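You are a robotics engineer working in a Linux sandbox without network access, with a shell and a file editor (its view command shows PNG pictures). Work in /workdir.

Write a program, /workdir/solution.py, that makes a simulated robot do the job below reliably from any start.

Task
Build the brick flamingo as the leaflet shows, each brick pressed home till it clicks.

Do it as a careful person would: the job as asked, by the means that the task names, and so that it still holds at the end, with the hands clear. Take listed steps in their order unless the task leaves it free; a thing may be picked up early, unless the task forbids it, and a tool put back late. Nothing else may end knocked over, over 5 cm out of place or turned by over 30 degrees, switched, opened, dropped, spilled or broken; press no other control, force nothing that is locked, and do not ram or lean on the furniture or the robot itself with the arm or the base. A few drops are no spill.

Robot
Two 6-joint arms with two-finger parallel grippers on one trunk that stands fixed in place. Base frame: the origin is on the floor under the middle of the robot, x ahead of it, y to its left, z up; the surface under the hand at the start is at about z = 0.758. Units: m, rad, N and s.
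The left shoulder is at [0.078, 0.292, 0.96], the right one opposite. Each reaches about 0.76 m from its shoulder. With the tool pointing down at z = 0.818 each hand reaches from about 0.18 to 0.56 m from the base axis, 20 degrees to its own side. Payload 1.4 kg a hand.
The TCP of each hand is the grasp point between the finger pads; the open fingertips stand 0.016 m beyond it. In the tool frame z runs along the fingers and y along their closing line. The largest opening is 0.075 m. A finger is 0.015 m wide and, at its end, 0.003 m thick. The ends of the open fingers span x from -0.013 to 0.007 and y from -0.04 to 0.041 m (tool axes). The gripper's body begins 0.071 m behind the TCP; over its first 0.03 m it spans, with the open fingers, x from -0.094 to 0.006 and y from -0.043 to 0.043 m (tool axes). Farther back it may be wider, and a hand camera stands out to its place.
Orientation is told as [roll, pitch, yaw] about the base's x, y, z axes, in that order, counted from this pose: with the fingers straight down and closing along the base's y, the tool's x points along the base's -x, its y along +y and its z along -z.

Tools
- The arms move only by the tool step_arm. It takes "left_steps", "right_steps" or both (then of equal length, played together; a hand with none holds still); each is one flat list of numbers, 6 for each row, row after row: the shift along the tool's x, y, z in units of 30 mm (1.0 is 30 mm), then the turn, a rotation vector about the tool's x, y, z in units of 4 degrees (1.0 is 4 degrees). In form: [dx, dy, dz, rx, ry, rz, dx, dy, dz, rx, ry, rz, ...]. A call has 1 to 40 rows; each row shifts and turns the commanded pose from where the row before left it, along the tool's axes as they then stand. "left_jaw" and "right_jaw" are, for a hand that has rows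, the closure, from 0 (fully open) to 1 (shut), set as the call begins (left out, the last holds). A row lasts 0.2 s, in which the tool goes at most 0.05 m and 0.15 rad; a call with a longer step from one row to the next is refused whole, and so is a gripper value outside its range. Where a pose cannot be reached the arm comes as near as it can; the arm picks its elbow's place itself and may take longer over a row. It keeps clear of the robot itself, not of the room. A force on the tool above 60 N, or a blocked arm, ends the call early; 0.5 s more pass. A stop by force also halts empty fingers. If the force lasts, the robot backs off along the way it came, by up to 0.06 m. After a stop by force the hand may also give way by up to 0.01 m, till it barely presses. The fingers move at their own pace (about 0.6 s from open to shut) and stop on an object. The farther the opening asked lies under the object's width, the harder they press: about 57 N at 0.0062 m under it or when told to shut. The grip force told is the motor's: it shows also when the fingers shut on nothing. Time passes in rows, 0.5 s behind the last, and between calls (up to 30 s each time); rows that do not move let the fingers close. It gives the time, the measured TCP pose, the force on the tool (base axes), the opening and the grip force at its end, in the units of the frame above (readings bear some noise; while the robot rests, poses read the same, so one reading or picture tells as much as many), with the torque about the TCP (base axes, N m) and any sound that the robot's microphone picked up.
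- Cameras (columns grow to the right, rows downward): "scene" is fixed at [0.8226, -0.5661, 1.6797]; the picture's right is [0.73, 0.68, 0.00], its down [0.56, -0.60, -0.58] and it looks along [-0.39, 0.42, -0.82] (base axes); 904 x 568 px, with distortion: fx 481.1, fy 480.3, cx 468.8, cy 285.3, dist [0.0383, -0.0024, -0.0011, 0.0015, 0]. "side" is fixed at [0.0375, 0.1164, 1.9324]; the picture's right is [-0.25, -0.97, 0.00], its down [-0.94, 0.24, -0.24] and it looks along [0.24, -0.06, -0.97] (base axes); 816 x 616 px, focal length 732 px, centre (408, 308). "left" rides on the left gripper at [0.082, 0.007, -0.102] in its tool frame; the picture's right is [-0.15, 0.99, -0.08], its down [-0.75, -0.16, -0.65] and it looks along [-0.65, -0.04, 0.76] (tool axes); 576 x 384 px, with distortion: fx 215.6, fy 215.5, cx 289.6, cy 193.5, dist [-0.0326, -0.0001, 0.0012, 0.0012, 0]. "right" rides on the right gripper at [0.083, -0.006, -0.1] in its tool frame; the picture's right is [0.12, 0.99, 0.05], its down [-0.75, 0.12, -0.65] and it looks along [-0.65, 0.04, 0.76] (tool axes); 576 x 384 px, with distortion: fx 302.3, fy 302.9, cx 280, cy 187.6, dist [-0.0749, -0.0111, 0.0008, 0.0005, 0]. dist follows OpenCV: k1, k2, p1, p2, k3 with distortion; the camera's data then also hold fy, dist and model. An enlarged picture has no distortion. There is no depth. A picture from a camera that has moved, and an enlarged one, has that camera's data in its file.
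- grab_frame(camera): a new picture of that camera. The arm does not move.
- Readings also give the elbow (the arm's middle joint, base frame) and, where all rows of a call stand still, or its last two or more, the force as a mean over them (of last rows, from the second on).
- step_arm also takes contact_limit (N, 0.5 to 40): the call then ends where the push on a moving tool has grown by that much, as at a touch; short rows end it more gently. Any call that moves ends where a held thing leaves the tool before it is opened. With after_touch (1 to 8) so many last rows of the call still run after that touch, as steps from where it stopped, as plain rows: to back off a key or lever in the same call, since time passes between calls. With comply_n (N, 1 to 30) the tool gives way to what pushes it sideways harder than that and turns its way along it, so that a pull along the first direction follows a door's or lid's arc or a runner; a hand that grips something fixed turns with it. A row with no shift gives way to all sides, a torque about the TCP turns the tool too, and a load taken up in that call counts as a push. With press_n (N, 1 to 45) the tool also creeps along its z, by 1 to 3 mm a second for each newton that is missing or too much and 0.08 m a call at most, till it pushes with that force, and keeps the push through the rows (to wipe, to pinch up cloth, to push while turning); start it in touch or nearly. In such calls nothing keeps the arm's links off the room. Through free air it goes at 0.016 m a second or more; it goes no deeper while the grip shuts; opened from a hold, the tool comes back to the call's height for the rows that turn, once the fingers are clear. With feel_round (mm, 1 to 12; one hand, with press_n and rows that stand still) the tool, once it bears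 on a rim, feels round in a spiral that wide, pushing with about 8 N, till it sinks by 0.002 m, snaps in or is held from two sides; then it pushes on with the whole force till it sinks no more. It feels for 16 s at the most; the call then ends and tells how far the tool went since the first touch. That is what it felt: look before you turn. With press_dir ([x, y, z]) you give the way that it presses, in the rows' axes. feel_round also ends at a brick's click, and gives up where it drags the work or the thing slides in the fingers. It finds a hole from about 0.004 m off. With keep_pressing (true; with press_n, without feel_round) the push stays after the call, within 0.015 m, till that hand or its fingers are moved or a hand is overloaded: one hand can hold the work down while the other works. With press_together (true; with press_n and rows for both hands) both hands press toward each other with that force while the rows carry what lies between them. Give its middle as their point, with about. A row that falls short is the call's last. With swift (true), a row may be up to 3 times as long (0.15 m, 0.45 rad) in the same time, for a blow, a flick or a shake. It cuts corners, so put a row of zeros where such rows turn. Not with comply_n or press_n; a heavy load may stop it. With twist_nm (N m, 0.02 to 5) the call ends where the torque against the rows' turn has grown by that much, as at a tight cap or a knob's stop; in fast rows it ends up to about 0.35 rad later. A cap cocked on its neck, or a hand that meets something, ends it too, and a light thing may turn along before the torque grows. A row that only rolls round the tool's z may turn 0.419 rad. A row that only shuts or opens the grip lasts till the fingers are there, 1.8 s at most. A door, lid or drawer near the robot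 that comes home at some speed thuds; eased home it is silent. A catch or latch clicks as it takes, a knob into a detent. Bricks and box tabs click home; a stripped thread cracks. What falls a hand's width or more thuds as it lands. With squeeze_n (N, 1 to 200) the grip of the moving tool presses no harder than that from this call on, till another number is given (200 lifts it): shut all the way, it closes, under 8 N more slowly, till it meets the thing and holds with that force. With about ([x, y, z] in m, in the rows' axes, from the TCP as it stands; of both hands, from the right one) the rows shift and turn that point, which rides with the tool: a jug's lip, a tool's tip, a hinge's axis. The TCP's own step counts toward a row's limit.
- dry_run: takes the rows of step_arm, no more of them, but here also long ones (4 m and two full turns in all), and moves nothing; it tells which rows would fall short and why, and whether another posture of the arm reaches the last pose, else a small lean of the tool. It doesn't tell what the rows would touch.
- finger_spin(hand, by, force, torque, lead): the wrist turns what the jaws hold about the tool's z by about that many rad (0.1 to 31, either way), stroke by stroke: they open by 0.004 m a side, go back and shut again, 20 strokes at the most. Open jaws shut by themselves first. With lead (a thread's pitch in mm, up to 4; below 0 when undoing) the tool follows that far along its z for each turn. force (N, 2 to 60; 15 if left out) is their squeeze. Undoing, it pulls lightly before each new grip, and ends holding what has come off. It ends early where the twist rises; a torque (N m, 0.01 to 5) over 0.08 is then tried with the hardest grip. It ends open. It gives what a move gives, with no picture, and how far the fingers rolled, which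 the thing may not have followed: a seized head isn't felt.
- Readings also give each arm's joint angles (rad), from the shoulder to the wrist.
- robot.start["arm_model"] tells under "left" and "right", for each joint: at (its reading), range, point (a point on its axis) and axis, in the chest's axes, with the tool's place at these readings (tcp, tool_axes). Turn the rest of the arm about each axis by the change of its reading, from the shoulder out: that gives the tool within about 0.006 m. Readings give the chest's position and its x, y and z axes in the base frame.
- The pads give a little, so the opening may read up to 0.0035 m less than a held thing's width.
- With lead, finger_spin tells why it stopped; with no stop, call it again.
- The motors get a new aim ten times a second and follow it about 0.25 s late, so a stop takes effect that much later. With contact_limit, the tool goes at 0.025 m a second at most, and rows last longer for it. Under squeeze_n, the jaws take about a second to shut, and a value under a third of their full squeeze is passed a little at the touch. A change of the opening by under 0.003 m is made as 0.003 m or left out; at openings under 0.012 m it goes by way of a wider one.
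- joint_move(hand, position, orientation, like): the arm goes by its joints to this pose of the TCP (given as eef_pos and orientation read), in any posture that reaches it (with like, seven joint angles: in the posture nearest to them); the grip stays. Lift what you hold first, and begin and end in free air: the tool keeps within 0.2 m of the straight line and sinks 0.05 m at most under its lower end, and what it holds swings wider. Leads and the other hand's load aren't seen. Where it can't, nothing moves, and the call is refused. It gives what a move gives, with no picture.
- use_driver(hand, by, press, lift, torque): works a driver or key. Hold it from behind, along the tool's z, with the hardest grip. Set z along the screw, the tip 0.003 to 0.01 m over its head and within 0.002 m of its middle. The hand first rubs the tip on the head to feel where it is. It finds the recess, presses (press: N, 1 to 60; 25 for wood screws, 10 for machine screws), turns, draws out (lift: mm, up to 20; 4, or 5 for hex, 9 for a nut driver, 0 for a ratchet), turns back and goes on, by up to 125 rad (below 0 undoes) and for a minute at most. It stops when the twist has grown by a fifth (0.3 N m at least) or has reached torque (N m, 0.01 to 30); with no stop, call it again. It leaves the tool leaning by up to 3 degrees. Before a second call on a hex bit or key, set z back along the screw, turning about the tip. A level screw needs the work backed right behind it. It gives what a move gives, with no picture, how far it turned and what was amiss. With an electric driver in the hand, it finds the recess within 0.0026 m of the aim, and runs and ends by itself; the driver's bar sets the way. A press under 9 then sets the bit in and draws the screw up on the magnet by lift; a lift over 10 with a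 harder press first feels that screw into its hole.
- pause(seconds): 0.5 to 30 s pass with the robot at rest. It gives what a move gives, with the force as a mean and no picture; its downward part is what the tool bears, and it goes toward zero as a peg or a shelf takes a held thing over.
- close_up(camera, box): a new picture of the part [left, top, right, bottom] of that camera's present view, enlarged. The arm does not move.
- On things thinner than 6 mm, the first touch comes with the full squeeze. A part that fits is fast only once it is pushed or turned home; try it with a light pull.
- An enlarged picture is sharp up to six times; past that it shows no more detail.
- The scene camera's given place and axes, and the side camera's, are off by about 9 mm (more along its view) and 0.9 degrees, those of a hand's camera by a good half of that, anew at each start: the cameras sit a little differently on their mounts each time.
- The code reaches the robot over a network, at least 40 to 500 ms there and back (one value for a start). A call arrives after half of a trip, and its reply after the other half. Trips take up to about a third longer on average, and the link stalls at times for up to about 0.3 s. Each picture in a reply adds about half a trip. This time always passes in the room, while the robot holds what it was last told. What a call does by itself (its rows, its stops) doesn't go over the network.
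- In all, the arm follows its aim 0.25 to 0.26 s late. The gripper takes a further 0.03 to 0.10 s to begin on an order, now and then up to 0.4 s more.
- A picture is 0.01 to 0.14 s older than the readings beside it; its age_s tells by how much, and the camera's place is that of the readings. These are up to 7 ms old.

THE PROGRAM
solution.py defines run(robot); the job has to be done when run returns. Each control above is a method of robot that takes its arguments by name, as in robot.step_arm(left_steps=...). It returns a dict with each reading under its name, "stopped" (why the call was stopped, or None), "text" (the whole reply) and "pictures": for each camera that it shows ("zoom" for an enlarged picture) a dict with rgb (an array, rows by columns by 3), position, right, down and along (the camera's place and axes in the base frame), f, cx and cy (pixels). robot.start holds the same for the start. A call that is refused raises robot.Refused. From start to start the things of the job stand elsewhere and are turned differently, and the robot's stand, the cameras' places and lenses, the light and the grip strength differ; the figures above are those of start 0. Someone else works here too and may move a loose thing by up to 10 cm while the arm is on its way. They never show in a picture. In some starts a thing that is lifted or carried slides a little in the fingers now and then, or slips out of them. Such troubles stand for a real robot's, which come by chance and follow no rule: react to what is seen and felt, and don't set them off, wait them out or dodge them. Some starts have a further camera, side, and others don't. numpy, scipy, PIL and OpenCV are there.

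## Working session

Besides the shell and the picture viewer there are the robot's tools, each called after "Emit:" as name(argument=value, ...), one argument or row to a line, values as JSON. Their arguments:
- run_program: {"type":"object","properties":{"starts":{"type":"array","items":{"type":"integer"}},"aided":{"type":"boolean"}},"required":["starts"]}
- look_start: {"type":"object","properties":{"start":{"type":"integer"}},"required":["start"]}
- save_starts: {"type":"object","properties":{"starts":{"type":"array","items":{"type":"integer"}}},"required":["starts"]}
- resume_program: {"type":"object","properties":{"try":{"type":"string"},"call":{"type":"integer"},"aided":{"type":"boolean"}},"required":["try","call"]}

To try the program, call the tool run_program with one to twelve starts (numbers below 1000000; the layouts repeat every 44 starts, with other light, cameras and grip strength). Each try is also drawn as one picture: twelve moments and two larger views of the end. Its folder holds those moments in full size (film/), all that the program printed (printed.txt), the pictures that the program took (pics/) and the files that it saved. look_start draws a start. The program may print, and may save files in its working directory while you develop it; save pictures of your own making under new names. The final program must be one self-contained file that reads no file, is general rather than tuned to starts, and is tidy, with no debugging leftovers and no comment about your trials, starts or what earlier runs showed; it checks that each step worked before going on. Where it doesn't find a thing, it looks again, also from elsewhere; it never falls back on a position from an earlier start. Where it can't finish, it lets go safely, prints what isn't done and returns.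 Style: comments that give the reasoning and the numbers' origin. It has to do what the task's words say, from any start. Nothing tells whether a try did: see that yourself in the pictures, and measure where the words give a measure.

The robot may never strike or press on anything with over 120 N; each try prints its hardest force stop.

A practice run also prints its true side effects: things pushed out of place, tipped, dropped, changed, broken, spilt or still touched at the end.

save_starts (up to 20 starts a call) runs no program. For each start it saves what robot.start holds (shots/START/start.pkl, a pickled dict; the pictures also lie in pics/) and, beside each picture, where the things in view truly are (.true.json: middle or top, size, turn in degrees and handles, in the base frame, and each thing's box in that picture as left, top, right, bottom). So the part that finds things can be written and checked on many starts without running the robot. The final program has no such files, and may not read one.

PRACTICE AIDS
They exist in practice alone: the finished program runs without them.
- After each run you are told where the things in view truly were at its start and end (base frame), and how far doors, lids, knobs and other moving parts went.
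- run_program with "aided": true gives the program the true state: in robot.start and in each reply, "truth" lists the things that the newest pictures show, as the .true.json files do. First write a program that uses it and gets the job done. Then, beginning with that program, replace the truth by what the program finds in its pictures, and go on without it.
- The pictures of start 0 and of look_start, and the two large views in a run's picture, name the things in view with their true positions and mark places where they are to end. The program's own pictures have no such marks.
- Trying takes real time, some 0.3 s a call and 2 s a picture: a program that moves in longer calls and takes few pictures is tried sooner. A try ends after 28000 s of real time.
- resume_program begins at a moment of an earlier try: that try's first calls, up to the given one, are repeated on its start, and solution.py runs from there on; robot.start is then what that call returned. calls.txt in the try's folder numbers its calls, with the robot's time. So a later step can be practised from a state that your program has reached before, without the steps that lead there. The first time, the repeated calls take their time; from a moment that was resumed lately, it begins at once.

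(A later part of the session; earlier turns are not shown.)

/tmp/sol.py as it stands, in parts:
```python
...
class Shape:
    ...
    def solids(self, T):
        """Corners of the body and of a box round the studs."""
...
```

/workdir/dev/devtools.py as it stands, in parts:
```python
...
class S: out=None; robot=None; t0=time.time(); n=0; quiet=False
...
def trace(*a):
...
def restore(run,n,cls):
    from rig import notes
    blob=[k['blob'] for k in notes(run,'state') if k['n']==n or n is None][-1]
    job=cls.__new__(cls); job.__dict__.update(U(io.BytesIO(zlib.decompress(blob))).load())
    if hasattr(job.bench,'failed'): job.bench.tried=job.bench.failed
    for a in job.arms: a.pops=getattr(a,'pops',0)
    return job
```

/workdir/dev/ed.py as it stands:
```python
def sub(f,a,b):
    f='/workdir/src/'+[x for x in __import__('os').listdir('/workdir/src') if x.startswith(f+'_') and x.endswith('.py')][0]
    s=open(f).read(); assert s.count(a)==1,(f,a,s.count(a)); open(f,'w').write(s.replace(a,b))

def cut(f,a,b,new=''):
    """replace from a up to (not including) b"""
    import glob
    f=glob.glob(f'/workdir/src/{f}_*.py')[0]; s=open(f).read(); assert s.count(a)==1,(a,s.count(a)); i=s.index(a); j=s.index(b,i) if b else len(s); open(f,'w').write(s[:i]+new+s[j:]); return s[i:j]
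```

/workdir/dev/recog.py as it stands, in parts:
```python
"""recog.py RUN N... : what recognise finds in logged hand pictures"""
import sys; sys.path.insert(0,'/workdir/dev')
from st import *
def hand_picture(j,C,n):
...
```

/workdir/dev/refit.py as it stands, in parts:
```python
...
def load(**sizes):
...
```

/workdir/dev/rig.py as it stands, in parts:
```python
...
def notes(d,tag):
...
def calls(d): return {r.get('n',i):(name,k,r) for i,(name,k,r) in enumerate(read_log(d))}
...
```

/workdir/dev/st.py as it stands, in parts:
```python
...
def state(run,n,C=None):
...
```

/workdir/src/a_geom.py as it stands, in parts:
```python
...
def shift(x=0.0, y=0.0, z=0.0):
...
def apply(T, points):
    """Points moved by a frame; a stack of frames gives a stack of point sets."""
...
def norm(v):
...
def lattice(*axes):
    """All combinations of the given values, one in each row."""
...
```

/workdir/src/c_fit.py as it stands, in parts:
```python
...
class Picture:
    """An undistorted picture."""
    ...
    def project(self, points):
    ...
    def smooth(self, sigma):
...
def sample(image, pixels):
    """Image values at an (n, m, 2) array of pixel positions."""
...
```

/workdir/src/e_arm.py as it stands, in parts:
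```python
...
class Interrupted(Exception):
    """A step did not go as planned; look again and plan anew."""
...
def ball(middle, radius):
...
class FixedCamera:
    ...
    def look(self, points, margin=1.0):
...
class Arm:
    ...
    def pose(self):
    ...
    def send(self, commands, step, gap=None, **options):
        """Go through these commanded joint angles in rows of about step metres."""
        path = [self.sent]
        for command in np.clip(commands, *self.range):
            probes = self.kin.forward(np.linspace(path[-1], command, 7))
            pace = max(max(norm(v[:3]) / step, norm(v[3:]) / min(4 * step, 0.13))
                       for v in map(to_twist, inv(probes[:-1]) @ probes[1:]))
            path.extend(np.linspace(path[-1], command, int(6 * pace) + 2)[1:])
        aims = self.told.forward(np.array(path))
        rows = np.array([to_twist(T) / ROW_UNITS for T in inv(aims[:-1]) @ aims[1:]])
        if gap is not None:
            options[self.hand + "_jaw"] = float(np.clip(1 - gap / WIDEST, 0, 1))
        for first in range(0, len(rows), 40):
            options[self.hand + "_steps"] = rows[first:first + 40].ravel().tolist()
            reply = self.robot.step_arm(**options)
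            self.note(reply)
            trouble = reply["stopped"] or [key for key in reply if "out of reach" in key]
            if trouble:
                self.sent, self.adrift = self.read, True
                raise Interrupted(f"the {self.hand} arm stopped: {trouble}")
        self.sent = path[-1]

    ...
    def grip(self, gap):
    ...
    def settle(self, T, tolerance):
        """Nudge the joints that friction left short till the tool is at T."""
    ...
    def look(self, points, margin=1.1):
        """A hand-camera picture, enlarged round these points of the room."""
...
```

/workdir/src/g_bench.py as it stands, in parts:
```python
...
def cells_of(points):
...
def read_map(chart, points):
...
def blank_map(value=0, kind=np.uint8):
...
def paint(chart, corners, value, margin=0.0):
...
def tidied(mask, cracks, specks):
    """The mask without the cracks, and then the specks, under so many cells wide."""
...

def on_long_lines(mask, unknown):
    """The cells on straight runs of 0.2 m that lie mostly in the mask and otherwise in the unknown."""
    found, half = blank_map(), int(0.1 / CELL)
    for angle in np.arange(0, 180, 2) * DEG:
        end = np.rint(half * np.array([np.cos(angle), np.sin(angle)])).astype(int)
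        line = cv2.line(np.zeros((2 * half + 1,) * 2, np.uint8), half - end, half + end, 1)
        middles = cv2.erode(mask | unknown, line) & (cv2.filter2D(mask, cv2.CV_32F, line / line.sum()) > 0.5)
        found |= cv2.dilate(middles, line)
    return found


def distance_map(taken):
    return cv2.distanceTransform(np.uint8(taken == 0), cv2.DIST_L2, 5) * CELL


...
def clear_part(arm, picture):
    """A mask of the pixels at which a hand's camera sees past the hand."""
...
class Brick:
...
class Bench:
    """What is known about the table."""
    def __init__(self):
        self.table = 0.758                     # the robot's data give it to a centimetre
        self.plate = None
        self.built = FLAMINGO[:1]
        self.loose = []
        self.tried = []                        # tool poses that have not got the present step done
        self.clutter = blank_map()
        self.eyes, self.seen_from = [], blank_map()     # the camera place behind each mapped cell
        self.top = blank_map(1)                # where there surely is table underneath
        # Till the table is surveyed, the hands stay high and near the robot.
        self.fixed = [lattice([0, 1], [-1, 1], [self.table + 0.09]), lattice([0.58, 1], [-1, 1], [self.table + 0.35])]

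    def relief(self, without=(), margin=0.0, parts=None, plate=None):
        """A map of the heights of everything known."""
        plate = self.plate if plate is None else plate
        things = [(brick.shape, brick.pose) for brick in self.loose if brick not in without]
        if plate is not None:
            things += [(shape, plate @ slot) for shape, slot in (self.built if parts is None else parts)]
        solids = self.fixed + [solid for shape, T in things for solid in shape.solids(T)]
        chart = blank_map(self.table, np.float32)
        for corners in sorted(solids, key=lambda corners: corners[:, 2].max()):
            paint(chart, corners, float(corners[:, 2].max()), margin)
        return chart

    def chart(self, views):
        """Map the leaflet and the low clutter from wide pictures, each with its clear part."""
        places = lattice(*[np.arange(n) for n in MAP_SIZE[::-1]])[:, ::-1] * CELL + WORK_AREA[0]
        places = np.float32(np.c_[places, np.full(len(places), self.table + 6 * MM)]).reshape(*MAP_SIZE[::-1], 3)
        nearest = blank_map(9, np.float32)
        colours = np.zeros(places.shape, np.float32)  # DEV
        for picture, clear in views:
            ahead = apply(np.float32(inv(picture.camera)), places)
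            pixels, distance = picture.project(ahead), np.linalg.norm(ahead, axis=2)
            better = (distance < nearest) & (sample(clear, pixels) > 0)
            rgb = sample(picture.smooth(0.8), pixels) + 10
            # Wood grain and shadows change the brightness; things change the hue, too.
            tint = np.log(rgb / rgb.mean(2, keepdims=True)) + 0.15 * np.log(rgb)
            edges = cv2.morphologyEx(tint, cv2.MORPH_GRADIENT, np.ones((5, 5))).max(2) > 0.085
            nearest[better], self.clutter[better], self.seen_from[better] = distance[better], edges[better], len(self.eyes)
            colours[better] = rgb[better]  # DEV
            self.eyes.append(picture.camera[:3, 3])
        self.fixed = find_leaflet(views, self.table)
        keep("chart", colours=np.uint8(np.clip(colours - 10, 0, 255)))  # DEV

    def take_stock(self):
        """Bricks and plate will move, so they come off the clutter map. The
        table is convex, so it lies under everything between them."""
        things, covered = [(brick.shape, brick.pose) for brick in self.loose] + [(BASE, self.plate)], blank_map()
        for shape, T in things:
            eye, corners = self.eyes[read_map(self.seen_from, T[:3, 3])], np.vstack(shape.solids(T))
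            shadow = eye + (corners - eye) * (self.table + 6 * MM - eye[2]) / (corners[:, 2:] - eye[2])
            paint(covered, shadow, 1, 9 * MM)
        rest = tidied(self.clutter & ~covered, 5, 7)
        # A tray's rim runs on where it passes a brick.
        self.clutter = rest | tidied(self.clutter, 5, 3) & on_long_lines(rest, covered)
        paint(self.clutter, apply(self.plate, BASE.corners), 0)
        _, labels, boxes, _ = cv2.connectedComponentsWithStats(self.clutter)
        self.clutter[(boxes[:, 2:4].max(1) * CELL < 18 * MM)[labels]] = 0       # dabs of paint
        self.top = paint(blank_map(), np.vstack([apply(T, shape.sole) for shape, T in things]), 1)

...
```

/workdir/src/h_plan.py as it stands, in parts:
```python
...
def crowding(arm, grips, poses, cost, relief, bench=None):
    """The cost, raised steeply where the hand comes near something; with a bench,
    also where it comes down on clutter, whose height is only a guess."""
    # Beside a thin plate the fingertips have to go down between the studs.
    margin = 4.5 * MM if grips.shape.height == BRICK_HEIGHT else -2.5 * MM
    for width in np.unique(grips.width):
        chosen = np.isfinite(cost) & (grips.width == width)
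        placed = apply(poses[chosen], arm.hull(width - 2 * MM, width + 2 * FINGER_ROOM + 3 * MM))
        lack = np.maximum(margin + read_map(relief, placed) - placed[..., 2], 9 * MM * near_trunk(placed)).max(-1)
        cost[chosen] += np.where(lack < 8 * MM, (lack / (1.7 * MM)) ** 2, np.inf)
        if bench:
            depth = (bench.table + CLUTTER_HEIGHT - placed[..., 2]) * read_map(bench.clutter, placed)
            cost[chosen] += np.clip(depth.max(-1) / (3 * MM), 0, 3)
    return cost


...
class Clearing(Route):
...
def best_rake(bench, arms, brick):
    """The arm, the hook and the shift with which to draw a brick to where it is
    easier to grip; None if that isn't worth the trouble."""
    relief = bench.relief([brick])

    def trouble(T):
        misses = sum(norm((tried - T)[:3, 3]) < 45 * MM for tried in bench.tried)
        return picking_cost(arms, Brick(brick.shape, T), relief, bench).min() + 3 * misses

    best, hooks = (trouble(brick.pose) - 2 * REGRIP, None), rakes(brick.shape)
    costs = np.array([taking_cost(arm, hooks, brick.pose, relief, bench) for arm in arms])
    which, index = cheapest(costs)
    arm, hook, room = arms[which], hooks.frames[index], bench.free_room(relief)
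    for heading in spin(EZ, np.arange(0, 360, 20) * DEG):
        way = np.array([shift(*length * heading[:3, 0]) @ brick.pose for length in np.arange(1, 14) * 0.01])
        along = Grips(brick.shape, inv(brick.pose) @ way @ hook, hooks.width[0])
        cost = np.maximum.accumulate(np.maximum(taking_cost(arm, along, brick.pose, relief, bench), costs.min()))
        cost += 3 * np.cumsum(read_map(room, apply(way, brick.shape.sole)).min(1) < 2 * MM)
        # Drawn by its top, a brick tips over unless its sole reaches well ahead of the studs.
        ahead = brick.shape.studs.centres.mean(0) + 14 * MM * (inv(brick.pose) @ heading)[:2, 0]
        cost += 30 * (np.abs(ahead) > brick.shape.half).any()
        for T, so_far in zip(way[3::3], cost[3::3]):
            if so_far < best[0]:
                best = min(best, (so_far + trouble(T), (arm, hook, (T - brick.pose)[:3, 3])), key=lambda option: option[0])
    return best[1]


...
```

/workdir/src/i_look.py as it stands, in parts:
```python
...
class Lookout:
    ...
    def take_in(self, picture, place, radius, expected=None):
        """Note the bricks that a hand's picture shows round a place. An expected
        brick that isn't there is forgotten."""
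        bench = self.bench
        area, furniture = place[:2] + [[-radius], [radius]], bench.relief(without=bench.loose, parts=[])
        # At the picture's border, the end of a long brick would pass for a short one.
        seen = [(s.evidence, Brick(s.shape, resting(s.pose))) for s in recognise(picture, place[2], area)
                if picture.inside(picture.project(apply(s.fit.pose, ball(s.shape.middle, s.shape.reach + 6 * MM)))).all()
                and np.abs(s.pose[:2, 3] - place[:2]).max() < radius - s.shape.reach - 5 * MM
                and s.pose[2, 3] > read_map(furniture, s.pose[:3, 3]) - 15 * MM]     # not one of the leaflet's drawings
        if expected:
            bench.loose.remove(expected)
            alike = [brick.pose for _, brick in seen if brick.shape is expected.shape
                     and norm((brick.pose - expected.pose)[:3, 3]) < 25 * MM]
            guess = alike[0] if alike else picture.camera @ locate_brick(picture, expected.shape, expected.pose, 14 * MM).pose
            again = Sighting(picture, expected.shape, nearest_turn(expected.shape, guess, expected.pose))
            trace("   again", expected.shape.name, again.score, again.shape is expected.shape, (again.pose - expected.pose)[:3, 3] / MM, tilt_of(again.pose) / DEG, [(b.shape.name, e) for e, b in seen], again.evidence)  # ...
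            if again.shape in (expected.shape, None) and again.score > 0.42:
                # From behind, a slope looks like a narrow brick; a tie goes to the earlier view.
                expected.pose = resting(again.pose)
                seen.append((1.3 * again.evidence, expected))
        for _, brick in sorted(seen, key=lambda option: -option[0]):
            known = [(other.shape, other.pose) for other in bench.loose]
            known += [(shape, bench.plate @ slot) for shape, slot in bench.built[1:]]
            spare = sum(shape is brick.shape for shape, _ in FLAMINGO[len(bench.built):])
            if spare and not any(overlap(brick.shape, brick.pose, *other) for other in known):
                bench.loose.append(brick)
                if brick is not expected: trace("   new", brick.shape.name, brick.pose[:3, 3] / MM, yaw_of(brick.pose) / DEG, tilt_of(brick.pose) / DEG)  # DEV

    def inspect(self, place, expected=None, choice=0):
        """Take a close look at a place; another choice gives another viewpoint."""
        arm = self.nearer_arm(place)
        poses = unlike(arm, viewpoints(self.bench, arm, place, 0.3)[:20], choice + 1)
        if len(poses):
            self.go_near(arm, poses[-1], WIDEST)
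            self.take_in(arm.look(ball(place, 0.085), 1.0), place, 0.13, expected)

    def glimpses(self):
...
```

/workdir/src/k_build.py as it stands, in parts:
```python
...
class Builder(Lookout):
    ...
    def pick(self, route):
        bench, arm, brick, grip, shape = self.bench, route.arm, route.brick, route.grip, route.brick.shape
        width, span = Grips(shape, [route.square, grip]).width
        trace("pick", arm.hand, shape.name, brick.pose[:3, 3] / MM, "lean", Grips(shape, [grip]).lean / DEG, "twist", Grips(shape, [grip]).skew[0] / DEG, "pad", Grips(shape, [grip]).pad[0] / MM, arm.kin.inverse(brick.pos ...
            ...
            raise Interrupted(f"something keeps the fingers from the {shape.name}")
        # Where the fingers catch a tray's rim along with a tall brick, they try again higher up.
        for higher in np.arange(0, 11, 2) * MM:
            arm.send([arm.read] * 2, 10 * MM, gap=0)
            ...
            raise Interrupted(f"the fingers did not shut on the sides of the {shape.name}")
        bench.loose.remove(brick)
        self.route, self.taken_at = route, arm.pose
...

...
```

View /tmp/p.png

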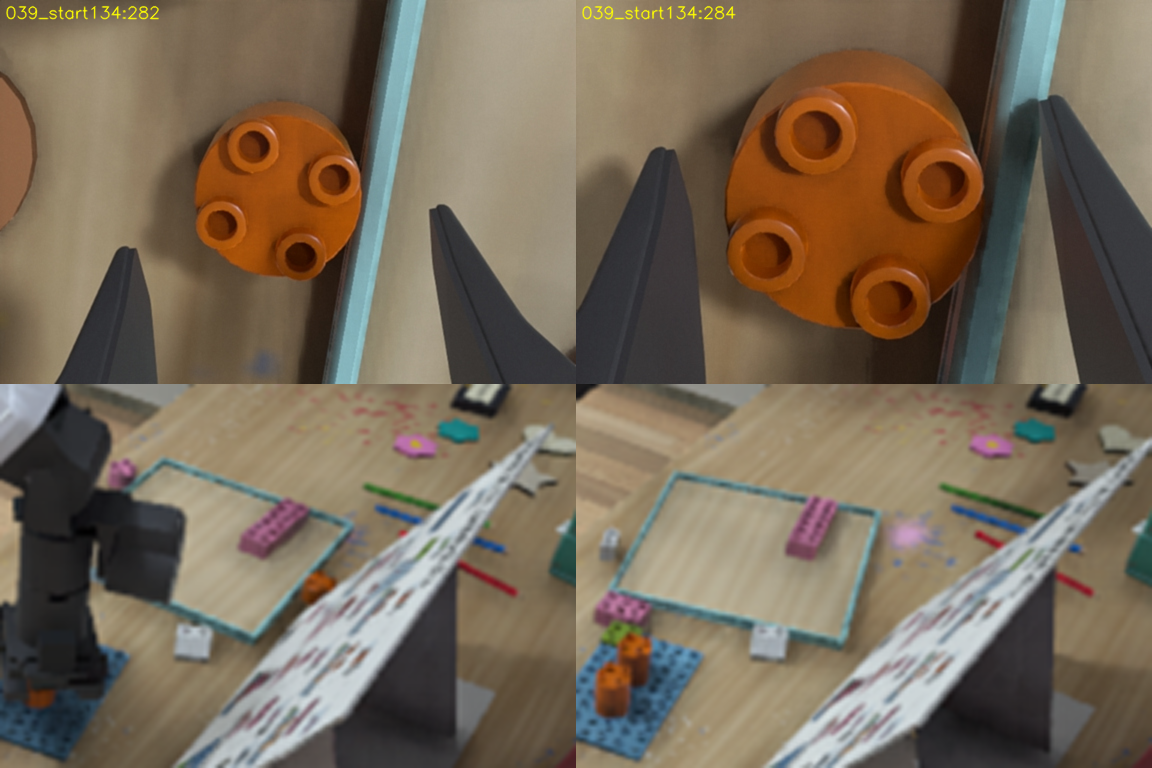

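```bash
cd /workdir && sed -n 1,75p src/c_fit.py; sed -n 118,128p src/b_shapes.py
```

```text
from b_shapes import *


# ----------------------------------------------------------------------------
# Pictures, and fitting shapes to their edges
# ----------------------------------------------------------------------------

def told_frame(data):
    """A camera's frame as its data give it: x right, y down, z along the view."""
    axes = np.array([data["right"], data["down"], data["along"]], float).T
    return frame(Rotation.from_matrix(axes).as_matrix(), data["position"])


def picture_from(data, camera=None, screens=()):
    centre = data["cx"] - 0.5, data["cy"] - 0.5        # counted from the first pixel's middle
    return Picture(data["rgb"], data["f"], centre, told_frame(data) if camera is None else camera, screens)


class Picture:
    """An undistorted picture."""

    def __init__(self, rgb, f, centre, camera, screens=()):
        self.rgb = np.asarray(rgb, np.float32)
        self.size = np.array(self.rgb.shape[1::-1])
        self.f, self.centre = f, np.asarray(centre, float)
        self.camera = camera                  # best known frame of the camera in the room
        self.screens = list(screens)          # (solid, frame in the camera) of what rides in front
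        self.cache = {}
        # Where the picture is burnt out no edge can show, so its absence counts for little.
        self.legible = np.float32(np.where(self.smooth(0.8).min(2) > 243, 0.2, 1))

    def project(self, points):
        return points[..., :2] / np.maximum(points[..., 2:], 1e-3) * self.f + self.centre

    def rays(self, pixels):
        xy = (np.asarray(pixels, float) - self.centre) / self.f
        return np.concatenate([xy, np.ones_like(xy[..., :1])], -1)

    def inside(self, pixels, margin=2):
        return ((pixels >= margin) & (pixels <= self.size - 1 - margin)).all(-1)

    def smooth(self, sigma):
        if sigma not in self.cache:
            self.cache[sigma] = cv2.GaussianBlur(self.rgb, (0, 0), sigma)
        return self.cache[sigma]

    def faint(self, brightness):
        """The colour change per pixel at which an edge begins to count."""
        return 1.2 + 0.012 * brightness

    def directions(self, spread):
        """Edge direction at each pixel as (cos, sin) of twice its angle, so that
        light-to-dark equals dark-to-light; near zero where there is no edge."""
        key = ("directions", spread)
        if key not in self.cache:
            image = self.smooth(0.8)
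            gx, gy = (cv2.Scharr(image, -1, *d, scale=1 / 32) for d in ((1, 0), (0, 1)))
            xx, yy, xy = (gx * gx).sum(2), (gy * gy).sum(2), (gx * gy).sum(2)
            power = xx + yy
            scale = 0.6 * power + 0.4 * cv2.GaussianBlur(power, (0, 0), 1.5)
            scale += (1.5 * self.faint(image.mean(2))) ** 2
            field = np.dstack([(xx - yy) / scale, 2 * xy / scale])
            self.cache[key] = cv2.GaussianBlur(field, (0, 0), spread) if spread else field
        return self.cache[key]


def sample(image, pixels):
    """Image values at an (n, m, 2) array of pixel positions."""
    return cv2.remap(image, np.asarray(pixels, np.float32), None, cv2.INTER_LINEAR,
                     borderMode=cv2.BORDER_REPLICATE)


class Outline:
    """The visible edges of a rigid group of bricks.

        self.points, self.tangents = (np.vstack(part) for part in zip(*edges))
        self.middle = np.array([0, 0, height / 2])
        self.sole = lattice(np.linspace(-a, a, nx + 1), np.linspace(-b, b, ny + 1), [0])
        self.reach = float(np.linalg.norm(self.corners[:, :2], axis=1).max())

    def solids(self, T):
        """Corners of the body and of a box round the studs."""
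        low, high = self.studs.centres.min(0) - STUD_RADIUS, self.studs.centres.max(0) + STUD_RADIUS
        return [apply(T, self.corners), apply(T, lattice(*zip(low, high), [self.studs.top]))]

    def hides(self, points, eye):
```

```bash
cd /workdir && cat > dev/near.py <<'E'
"""collect survey close-ups of bricks -> /workdir/dev/near.pkl"""
import sys,re; sys.path.insert(0,'/workdir/dev')
from recog import *
devtools.S.quiet=True
out=[]
for run in ['039_start134','039_start109','039_start121','036_start105','036_start110','039_start126','036_start47','039_start118','039_start116']:
    C=calls(run); n0=[k['n'] for k in notes(run,'state')][1]; j=state(run,n0,C)
    for l in open(f'/workdir/runs/{run}/out.txt'):
        m=re.match(r'#(\d+)\s+new (.*?) \[(.*?)\]',l)
        if m and int(m.group(1))<=n0:
            p=np.array(m.group(3).split(),float)*MM; b=min(j.bench.loose,key=lambda b:norm(b.pose[:3,3]-p))
            pic=hand_picture(j,C,int(m.group(1)))
            out.append((run,int(m.group(1)),np.uint8(pic.rgb),pic.f,pic.centre,pic.camera,pic.screens[0][1],b.shape.name,b.pose,[(x.shape.name,x.pose) for x in j.bench.loose],j.bench.plate))
pickle.dump(out,open('/workdir/dev/near.pkl','wb')); print(len(out),out[0][2].shape)
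E
python3 dev/near.py
cat > /tmp/t.py <<'E'
import sys; sys.path.insert(0,'/workdir/dev')
from st import *
N={s.name:s for s in SHAPES}
ims=[]
for run,n,rgb,f,centre,cam,jaw,name,T,loose,plate in pickle.load(open('/workdir/dev/near.pkl','rb'))[int(sys.argv[1]):int(sys.argv[1])+60]:
    pic=Picture(rgb,f,centre,cam); r=int(50*MM/CELL)
    cells=cells_of(T[:3,3])+np.stack(np.meshgrid(*[np.arange(-r,r+1)]*2),-1)
    places=np.dstack([cells*CELL+WORK_AREA[0],np.full(cells.shape[:2],plate[2,3]+9*MM)])
    px=pic.project(apply(inv(cam),places)); col=sample(pic.smooth(1.5),px)+10
    tint=np.log(col/col.mean(2,keepdims=True))+0.15*np.log(col)
    e=cv2.morphologyEx(tint,cv2.MORPH_GRADIENT,np.ones((3,3))).max(2)
    cov=np.zeros(pic.size[::-1],np.uint8)
    for s,U in [(N[a],b) for a,b in loose]+[(BASE,plate)]:
        cv2.fillConvexPoly(cov,cv2.convexHull(np.int32(pic.project(apply(inv(cam),np.vstack(s.solids(U)))).clip(-5000,5000))),1)
    cov=cv2.dilate(sample(cov,px),np.ones((5,5)))
    m=np.uint8(e>0.085)&(1-cov)
    im=np.uint8(np.clip(col-10,0,255)[...,::-1]); im=cv2.resize(im,None,fx=2,fy=2); M=cv2.resize(m,None,fx=2,fy=2,interpolation=0)
    im[M>0]=im[M>0]*.4+np.array([150,0,0]); cv2.putText(im,f'{run[9:]}:{n}',(2,12),0,.4,(0,0,255)); ims.append(im)
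while len(ims)%10: ims.append(ims[0]*0)
cv2.imwrite('/tmp/p.png',np.vstack([np.hstack(ims[i:i+10]) for i in range(0,len(ims),10)]))
E
python3 /tmp/t.py 0
```

```text
135 (384, 576, 3)
```

View /tmp/p.png

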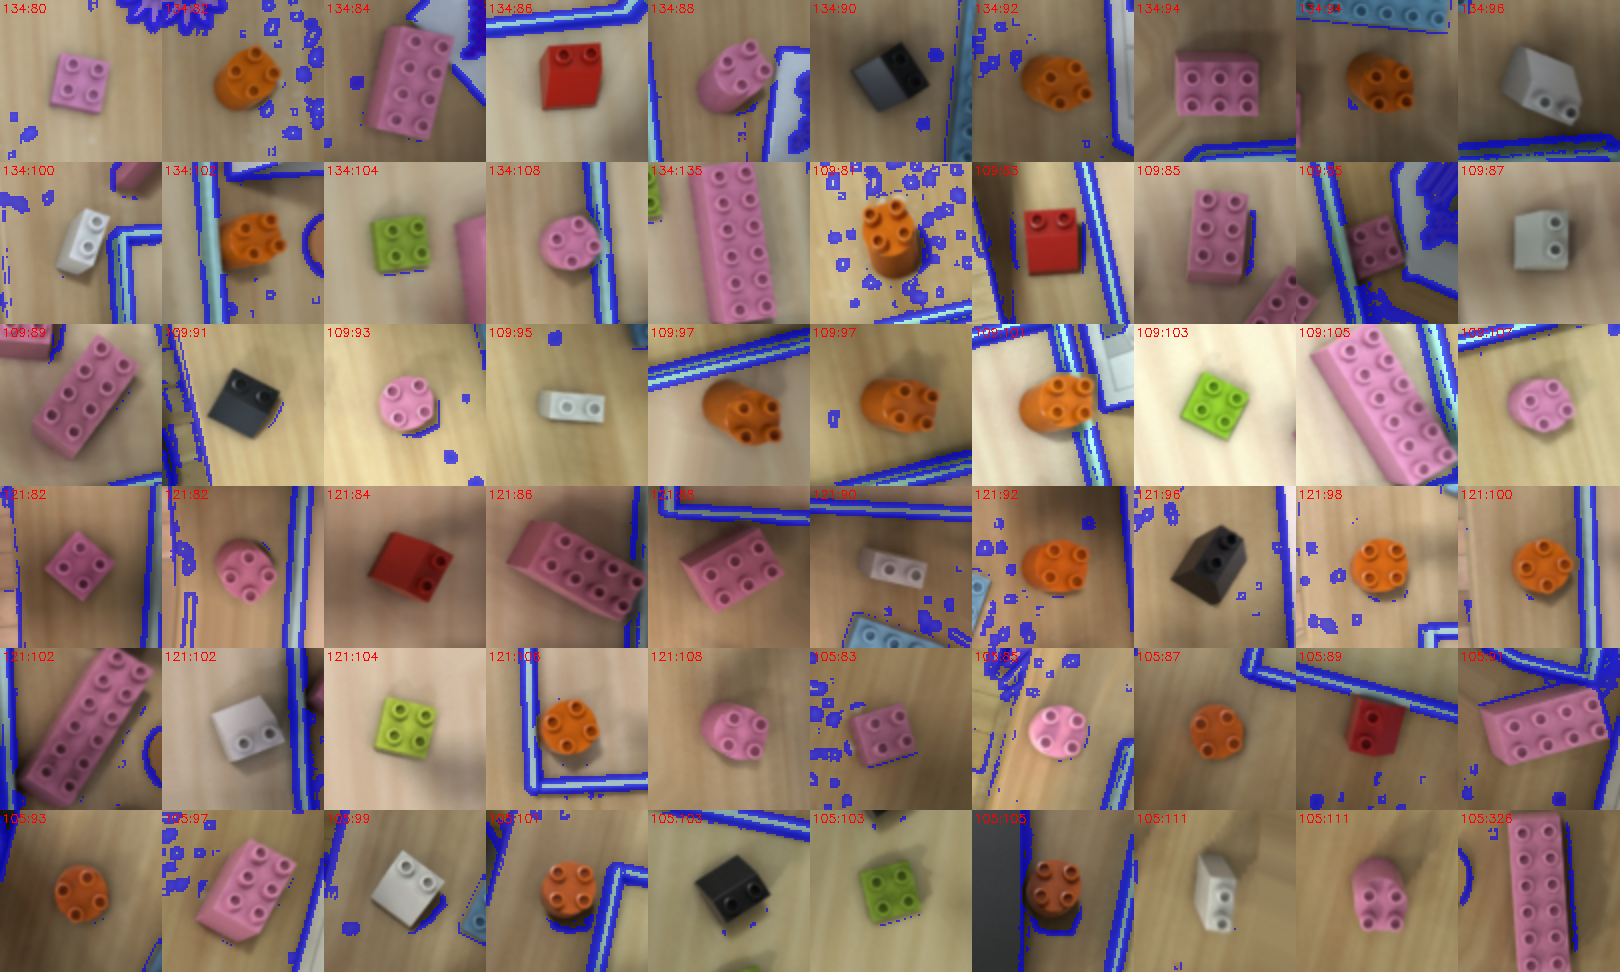

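```bash
cd /workdir && python3 - <<'E'
import sys; sys.path.insert(0,'/workdir/dev')
from ed import *
cut('g','def on_long_lines(mask, unknown):','def distance_map','''def without_dabs(mask, size):
    """Marks under this size are paint on the table, or shadows."""
    _, labels, boxes, _ = cv2.connectedComponentsWithStats(mask)
    return mask * (boxes[:, 2:4].max(1) * CELL >= size)[labels]


def on_long_lines(mask, unknown):
    """The cells on straight runs of 75 mm that lie largely in the mask and otherwise in the unknown."""
    found, half = np.zeros_like(mask), int(75 * MM / 2 / CELL)
    for angle in np.arange(0, 180, 3) * DEG:
        end = np.rint(half * np.array([np.cos(angle), np.sin(angle)])).astype(int)
        line = cv2.line(np.zeros((2 * half + 1,) * 2, np.uint8), half - end, half + end, 1)
        middles = cv2.erode(mask | unknown, line, borderValue=0) & (cv2.filter2D(mask, cv2.CV_32F, line / line.sum()) > 0.4)
        found |= cv2.dilate(middles, line)
    return found


def tint_edges(rgb, width):
    """Wood grain and shadows change the brightness; things change the hue, too."""
    tint = 1.15 * np.log(rgb + 10) - np.log(rgb.mean(2, keepdims=True) + 10)
    return np.uint8(cv2.morphologyEx(tint, cv2.MORPH_GRADIENT, np.ones((width, width))).max(2) > 0.085)


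def places_of(rows, columns, height):
    """The points of the room over a block of a map's cells."""
    y, x = np.mgrid[rows, columns] * CELL
    return np.float32(np.dstack([x, y, 0 * x]) + np.r_[WORK_AREA[0], height])


''')
cut('g','''        places = lattice(*[np.arange(n) for n in MAP_SIZE[::-1]])''','''        nearest = blank_map(9''','''        places = places_of(*map(slice, MAP_SIZE[::-1]), self.table + 6 * MM)
''')
cut('g','''            rgb = sample(picture.smooth(0.8), pixels) + 10''','''            nearest[better]''','''            edges = tint_edges(sample(picture.smooth(0.8), pixels), 5)
''')
sub('g','colours[better] = rgb[better]  # DEV','colours[better] = sample(picture.smooth(0.8), pixels)[better] + 10  # DEV')
sub('g','''    def take_stock(self):''','''    def chart_round(self, brick, picture, clear):
        """Map more finely, from a close picture, what the fingers would meet beside a brick."""
        corners = cells_of(brick.pose[:3, 3] + np.outer([-1, 1], brick.shape.reach + 32 * MM))
        block = tuple(slice(*ends) for ends in np.clip(corners, 0, MAP_SIZE).T[::-1])
        pixels = picture.project(apply(inv(picture.camera), places_of(*block, self.table + 9 * MM)))

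        def hidden_by(things, margin):
            mask = np.zeros_like(clear)
            for shape, T in things:
                outline = picture.project(np.vstack(shape.solids(inv(picture.camera) @ T))).clip(-9999, 9999)
                cv2.fillConvexPoly(mask, cv2.convexHull(np.int32(outline)), 1)
            return cv2.dilate(sample(mask, pixels), np.ones((2 * round(margin / CELL) + 1,) * 2))

        own, others = hidden_by([(brick.shape, brick.pose)], 2.5 * MM), hidden_by(self.things([brick]), 8 * MM)
        seen = sample(clear, pixels) & ~others
        found = tidied(without_dabs(tint_edges(sample(picture.smooth(1.5), pixels), 3) & seen & ~own, 35 * MM), 5, 2)
        self.clutter[block] = np.where(seen, found | on_long_lines(found, own), self.clutter[block])
        self.seen_closely[block] |= seen

    def take_stock(self):''')
cut('g','''        things, covered = [(brick.shape''','''        for shape, T in things:
            eye''','''        things, covered = self.things(), blank_map()
''')
cut('g','''        rest = tidied(self.clutter & ~covered, 5, 7)''','''        self.top = paint(''','''        self.clutter = np.where(self.seen_closely, self.clutter, without_dabs(tidied(self.clutter & ~covered, 5, 7), 18 * MM))
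''')
cut('g','''    def relief(self, without=()''','''        chart = blank_map(self.table''','''    def things(self, without=(), parts=None, plate=None):
        """(shape, frame) of the loose bricks and the model; other parts or another plate show what is to come."""
        plate = self.plate if plate is None else plate
        things = [(brick.shape, brick.pose) for brick in self.loose if brick not in without]
        if plate is not None:
            things += [(shape, plate @ slot) for shape, slot in (self.built if parts is None else parts)]
        return things

    def relief(self, without=(), margin=0.0, parts=None, plate=None):
        """A map of the heights of everything known."""
        solids = self.fixed + [solid for shape, T in self.things(without, parts, plate) for solid in shape.solids(T)]
''')
sub('g','''        self.clutter = blank_map()
''','''        self.clutter, self.seen_closely = blank_map(), blank_map()
''')
sub('i','''            self.take_in(arm.look(ball(place, 0.085), 1.0), place, 0.13, expected)
''','''            picture, known = arm.look(ball(place, 0.085), 1.0), list(self.bench.loose)
            self.take_in(picture, place, 0.13, expected)
            for brick in self.bench.loose:
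                if brick is expected or brick not in known:
                    self.bench.chart_round(brick, picture, clear_part(arm, picture))
''')
sub('i','''            known = [(other.shape, other.pose) for other in bench.loose]
            known += [(shape, bench.plate @ slot) for shape, slot in bench.built[1:]]
''','''            known = bench.things(parts=bench.built[1:])
''')
sub('h','np.clip(depth.max(-1) / (3 * MM), 0, 3)','np.clip(depth.max(-1) / (1.5 * MM), 0, 7)')
sub('h','trouble(brick.pose) - 2 * REGRIP','trouble(brick.pose) - 3 * REGRIP')
cut('k','''        # Where the fingers catch a tray's rim''','''        bench.loose.remove(brick)''','''        # The fingers shut gently at first: a tray whose rim they squeezed along with the brick
        # would swing round. Where they meet one, they try again higher up.
        for higher in np.arange(0, 11, 2) * MM:
            arm.send([arm.read] * 2, 10 * MM, gap=0, squeeze_n=2)
            trace("   gently", arm.gap / MM)  # DEV
            if arm.gap < span + 3 * MM or higher > shape.height - 10 * MM:
                break
            trace("   too wide", arm.gap / MM, (arm.pose - brick.pose @ grip)[:3, 3] / MM)  # DEV
            arm.grip(span + 2 * FINGER_ROOM)
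            arm.settle(shift(z=higher + 2 * MM) @ brick.pose @ grip, 0.8 * MM)
        if not width - 4 * MM < arm.gap < span + 3 * MM:
            raise Interrupted(f"the fingers did not shut on the sides of the {shape.name}")
        arm.grip(0)
        trace("   firmly", arm.gap / MM, arm.reply[arm.hand + "_gripper_force"])  # DEV
''')
sub('e','''            options[self.hand + "_jaw"] = float(np.clip(1 - gap / WIDEST, 0, 1))
''','''            options[self.hand + "_jaw"] = float(np.clip(1 - gap / WIDEST, 0, 1))
            options.setdefault("squeeze_n", 200)           # lifts an earlier limit
''')
s=open('/workdir/dev/devtools.py').read()
s=s.replace("    for a in job.arms: a.pops","    if not hasattr(job.bench,'seen_closely'): job.bench.seen_closely=job.bench.clutter*0\n    for a in job.arms: a.pops")
open('/workdir/dev/devtools.py','w').write(s)
E
cat > /tmp/t.py <<'E'
import sys; sys.path.insert(0,'/workdir/dev')
from st import *
import time
N={s.name:s for s in SHAPES}
ims=[]; t=time.time()
for run,n,rgb,f,centre,cam,jaw,name,T,loose,plate in pickle.load(open('/workdir/dev/near.pkl','rb')):
    pic=Picture(rgb,f,centre,cam); r=int(40*MM/CELL)
    B=Bench(); B.plate=plate; B.table=plate[2,3]; B.loose=[Brick(N[a],b) for a,b in loose]; b=[x for x in B.loose if np.allclose(x.pose,T)][0]
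    clear=np.ones(pic.size[::-1],np.uint8); clear[:8]=clear[-8:]=0; clear[:,:8]=clear[:,-8:]=0
    B.chart_round(b,pic,clear)
    cells=cells_of(T[:3,3])+np.stack(np.meshgrid(*[np.arange(-r,r+1)]*2),-1)
    places=np.dstack([cells*CELL+WORK_AREA[0],np.full(cells.shape[:2],plate[2,3]+9*MM)])
    if read_map(distance_map(B.clutter),apply(T,b.shape.sole)).min()>12*MM: continue
    px=pic.project(apply(inv(cam),places)); col=sample(pic.smooth(1.5),px)
    m=read_map(B.clutter,places)
    im=np.uint8(np.clip(col,0,255)[...,::-1]); im=cv2.resize(im,None,fx=2,fy=2); M=cv2.resize(m,None,fx=2,fy=2,interpolation=0)
    im[M>0]=im[M>0]*.4+np.array([150,0,0]); cv2.putText(im,f'{run[9:]}:{n}',(2,12),0,.4,(0,0,255)); ims.append(im)
print(time.time()-t)
while len(ims)%10: ims.append(ims[0]*0)
cv2.imwrite('/tmp/p.png',np.vstack([np.hstack(ims[i:i+10]) for i in range(0,len(ims),10)]))
E
python3 /tmp/t.py 0
```

```text
9.811208009719849
```

View /tmp/p.png

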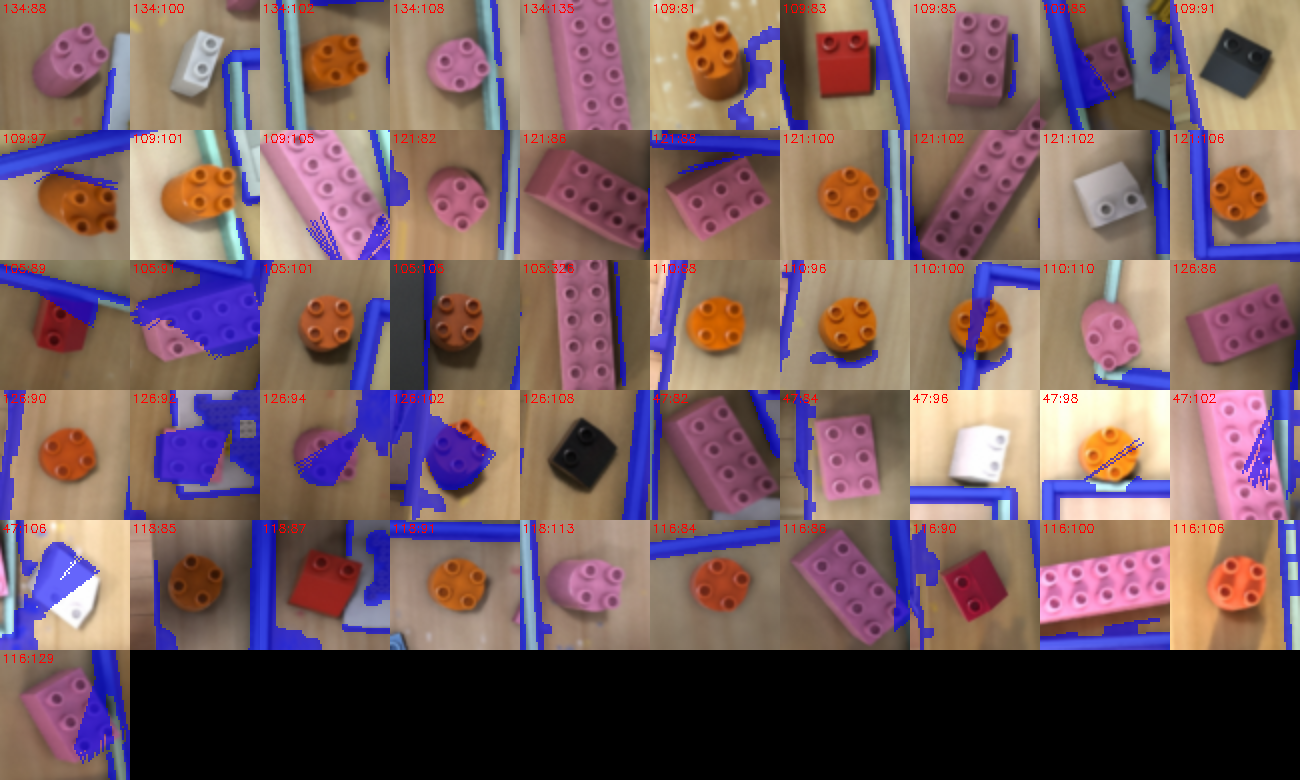

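```bash
cd /workdir && wc -l src/* && cat src/g_bench.py
```

```text
      0 src/__pycache__
    185 src/a_geom.py
    223 src/b_shapes.py
    201 src/c_fit.py
    222 src/d_find.py
    254 src/e_arm.py
     40 src/f_calib.py
    213 src/g_bench.py
    392 src/h_plan.py
      2 src/header.txt
    220 src/i_look.py
    186 src/j_join.py
    450 src/k_build.py
   2588 totalwc: src/__pycache__: Is a directory
```

```bash
cd /workdir && cat /tmp/t.py; cat dev/near.py; cat dev/use.sh; cat dev/build.py; cat dev/ed.py
```

```text
import sys; sys.path.insert(0,'/workdir/dev')
from st import *
import time
N={s.name:s for s in SHAPES}
ims=[]; t=time.time()
for run,n,rgb,f,centre,cam,jaw,name,T,loose,plate in pickle.load(open('/workdir/dev/near.pkl','rb')):
    pic=Picture(rgb,f,centre,cam); r=int(40*MM/CELL)
    B=Bench(); B.plate=plate; B.table=plate[2,3]; B.loose=[Brick(N[a],b) for a,b in loose]; b=[x for x in B.loose if np.allclose(x.pose,T)][0]
    clear=np.ones(pic.size[::-1],np.uint8); clear[:8]=clear[-8:]=0; clear[:,:8]=clear[:,-8:]=0
    B.chart_round(b,pic,clear)
    cells=cells_of(T[:3,3])+np.stack(np.meshgrid(*[np.arange(-r,r+1)]*2),-1)
    places=np.dstack([cells*CELL+WORK_AREA[0],np.full(cells.shape[:2],plate[2,3]+9*MM)])
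    if read_map(distance_map(B.clutter),apply(T,b.shape.sole)).min()>12*MM: continue
    px=pic.project(apply(inv(cam),places)); col=sample(pic.smooth(1.5),px)
    m=read_map(B.clutter,places)
    im=np.uint8(np.clip(col,0,255)[...,::-1]); im=cv2.resize(im,None,fx=2,fy=2); M=cv2.resize(m,None,fx=2,fy=2,interpolation=0)
    im[M>0]=im[M>0]*.4+np.array([150,0,0]); cv2.putText(im,f'{run[9:]}:{n}',(2,12),0,.4,(0,0,255)); ims.append(im)
print(time.time()-t)
while len(ims)%10: ims.append(ims[0]*0)
cv2.imwrite('/tmp/p.png',np.vstack([np.hstack(ims[i:i+10]) for i in range(0,len(ims),10)]))
"""collect survey close-ups of bricks -> /workdir/dev/near.pkl"""
import sys,re; sys.path.insert(0,'/workdir/dev')
from recog import *
devtools.S.quiet=True
out=[]
for run in ['039_start134','039_start109','039_start121','036_start105','036_start110','039_start126','036_start47','039_start118','039_start116']:
    C=calls(run); n0=[k['n'] for k in notes(run,'state')][1]; j=state(run,n0,C)
    for l in open(f'/workdir/runs/{run}/out.txt'):
        m=re.match(r'#(\d+)\s+new (.*?) \[(.*?)\]',l)
        if m and int(m.group(1))<=n0:
            p=np.array(m.group(3).split(),float)*MM; b=min(j.bench.loose,key=lambda b:norm(b.pose[:3,3]-p))
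            pic=hand_picture(j,C,int(m.group(1)))
            out.append((run,int(m.group(1)),np.uint8(pic.rgb),pic.f,pic.centre,pic.camera,pic.screens[0][1],b.shape.name,b.pose,[(x.shape.name,x.pose) for x in j.bench.loose],j.bench.plate))
pickle.dump(out,open('/workdir/dev/near.pkl','wb')); print(len(out),out[0][2].shape)
#!/bin/bash
# use.sh            -> solution.py runs the dev program from the start
# use.sh RUN CALL   -> solution.py resumes from the state kept at that call
cd /workdir
if [ -z "$1" ]; then B="    M.run(robot)"; else B="    robot.n=$2; devtools.restore('$1',$2,M.Builder).build()"; fi
cat > solution.py <<X
import os; os.environ['OMP_NUM_THREADS']=os.environ['OPENBLAS_NUM_THREADS']='1'
import sys; sys.path.insert(0,'/workdir/dev')
from rig import Log
import devtools, cv2, $(ls src/[a-z]_*.py | tail -1 | xargs basename | sed s/.py//) as M
cv2.setNumThreads(1)
def run(robot):
    robot=devtools.S.robot=Log(robot)
$B
X
"""src/*.py -> solution.py (or the given file), without the lines marked DEV"""
import glob,re,sys
out=open('/workdir/src/header.txt').read()
for f in sorted(glob.glob('/workdir/src/[a-z]_*.py')):
    lines=[l for l in open(f).read().split('\n') if not l.rstrip().endswith('# DEV') and not re.match(r'from [a-z]_\w+ import \*',l)]
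    out+='\n'.join(lines).strip('\n')+'\n\n\n'
out=out.rstrip('\n')+'\n'
open(sys.argv[1] if len(sys.argv)>1 else '/workdir/solution.py','w').write(out)
print(len(out.split('\n')),'lines; longest',max(map(len,out.split('\n'))))
def sub(f,a,b):
    f='/workdir/src/'+[x for x in __import__('os').listdir('/workdir/src') if x.startswith(f+'_') and x.endswith('.py')][0]
    s=open(f).read(); assert s.count(a)==1,(f,a,s.count(a)); open(f,'w').write(s.replace(a,b))

def cut(f,a,b,new=''):
    """replace from a up to (not including) b"""
    import glob
    f=glob.glob(f'/workdir/src/{f}_*.py')[0]; s=open(f).read(); assert s.count(a)==1,(a,s.count(a)); i=s.index(a); j=s.index(b,i) if b else len(s); open(f,'w').write(s[:i]+new+s[j:]); return s[i:j]
```

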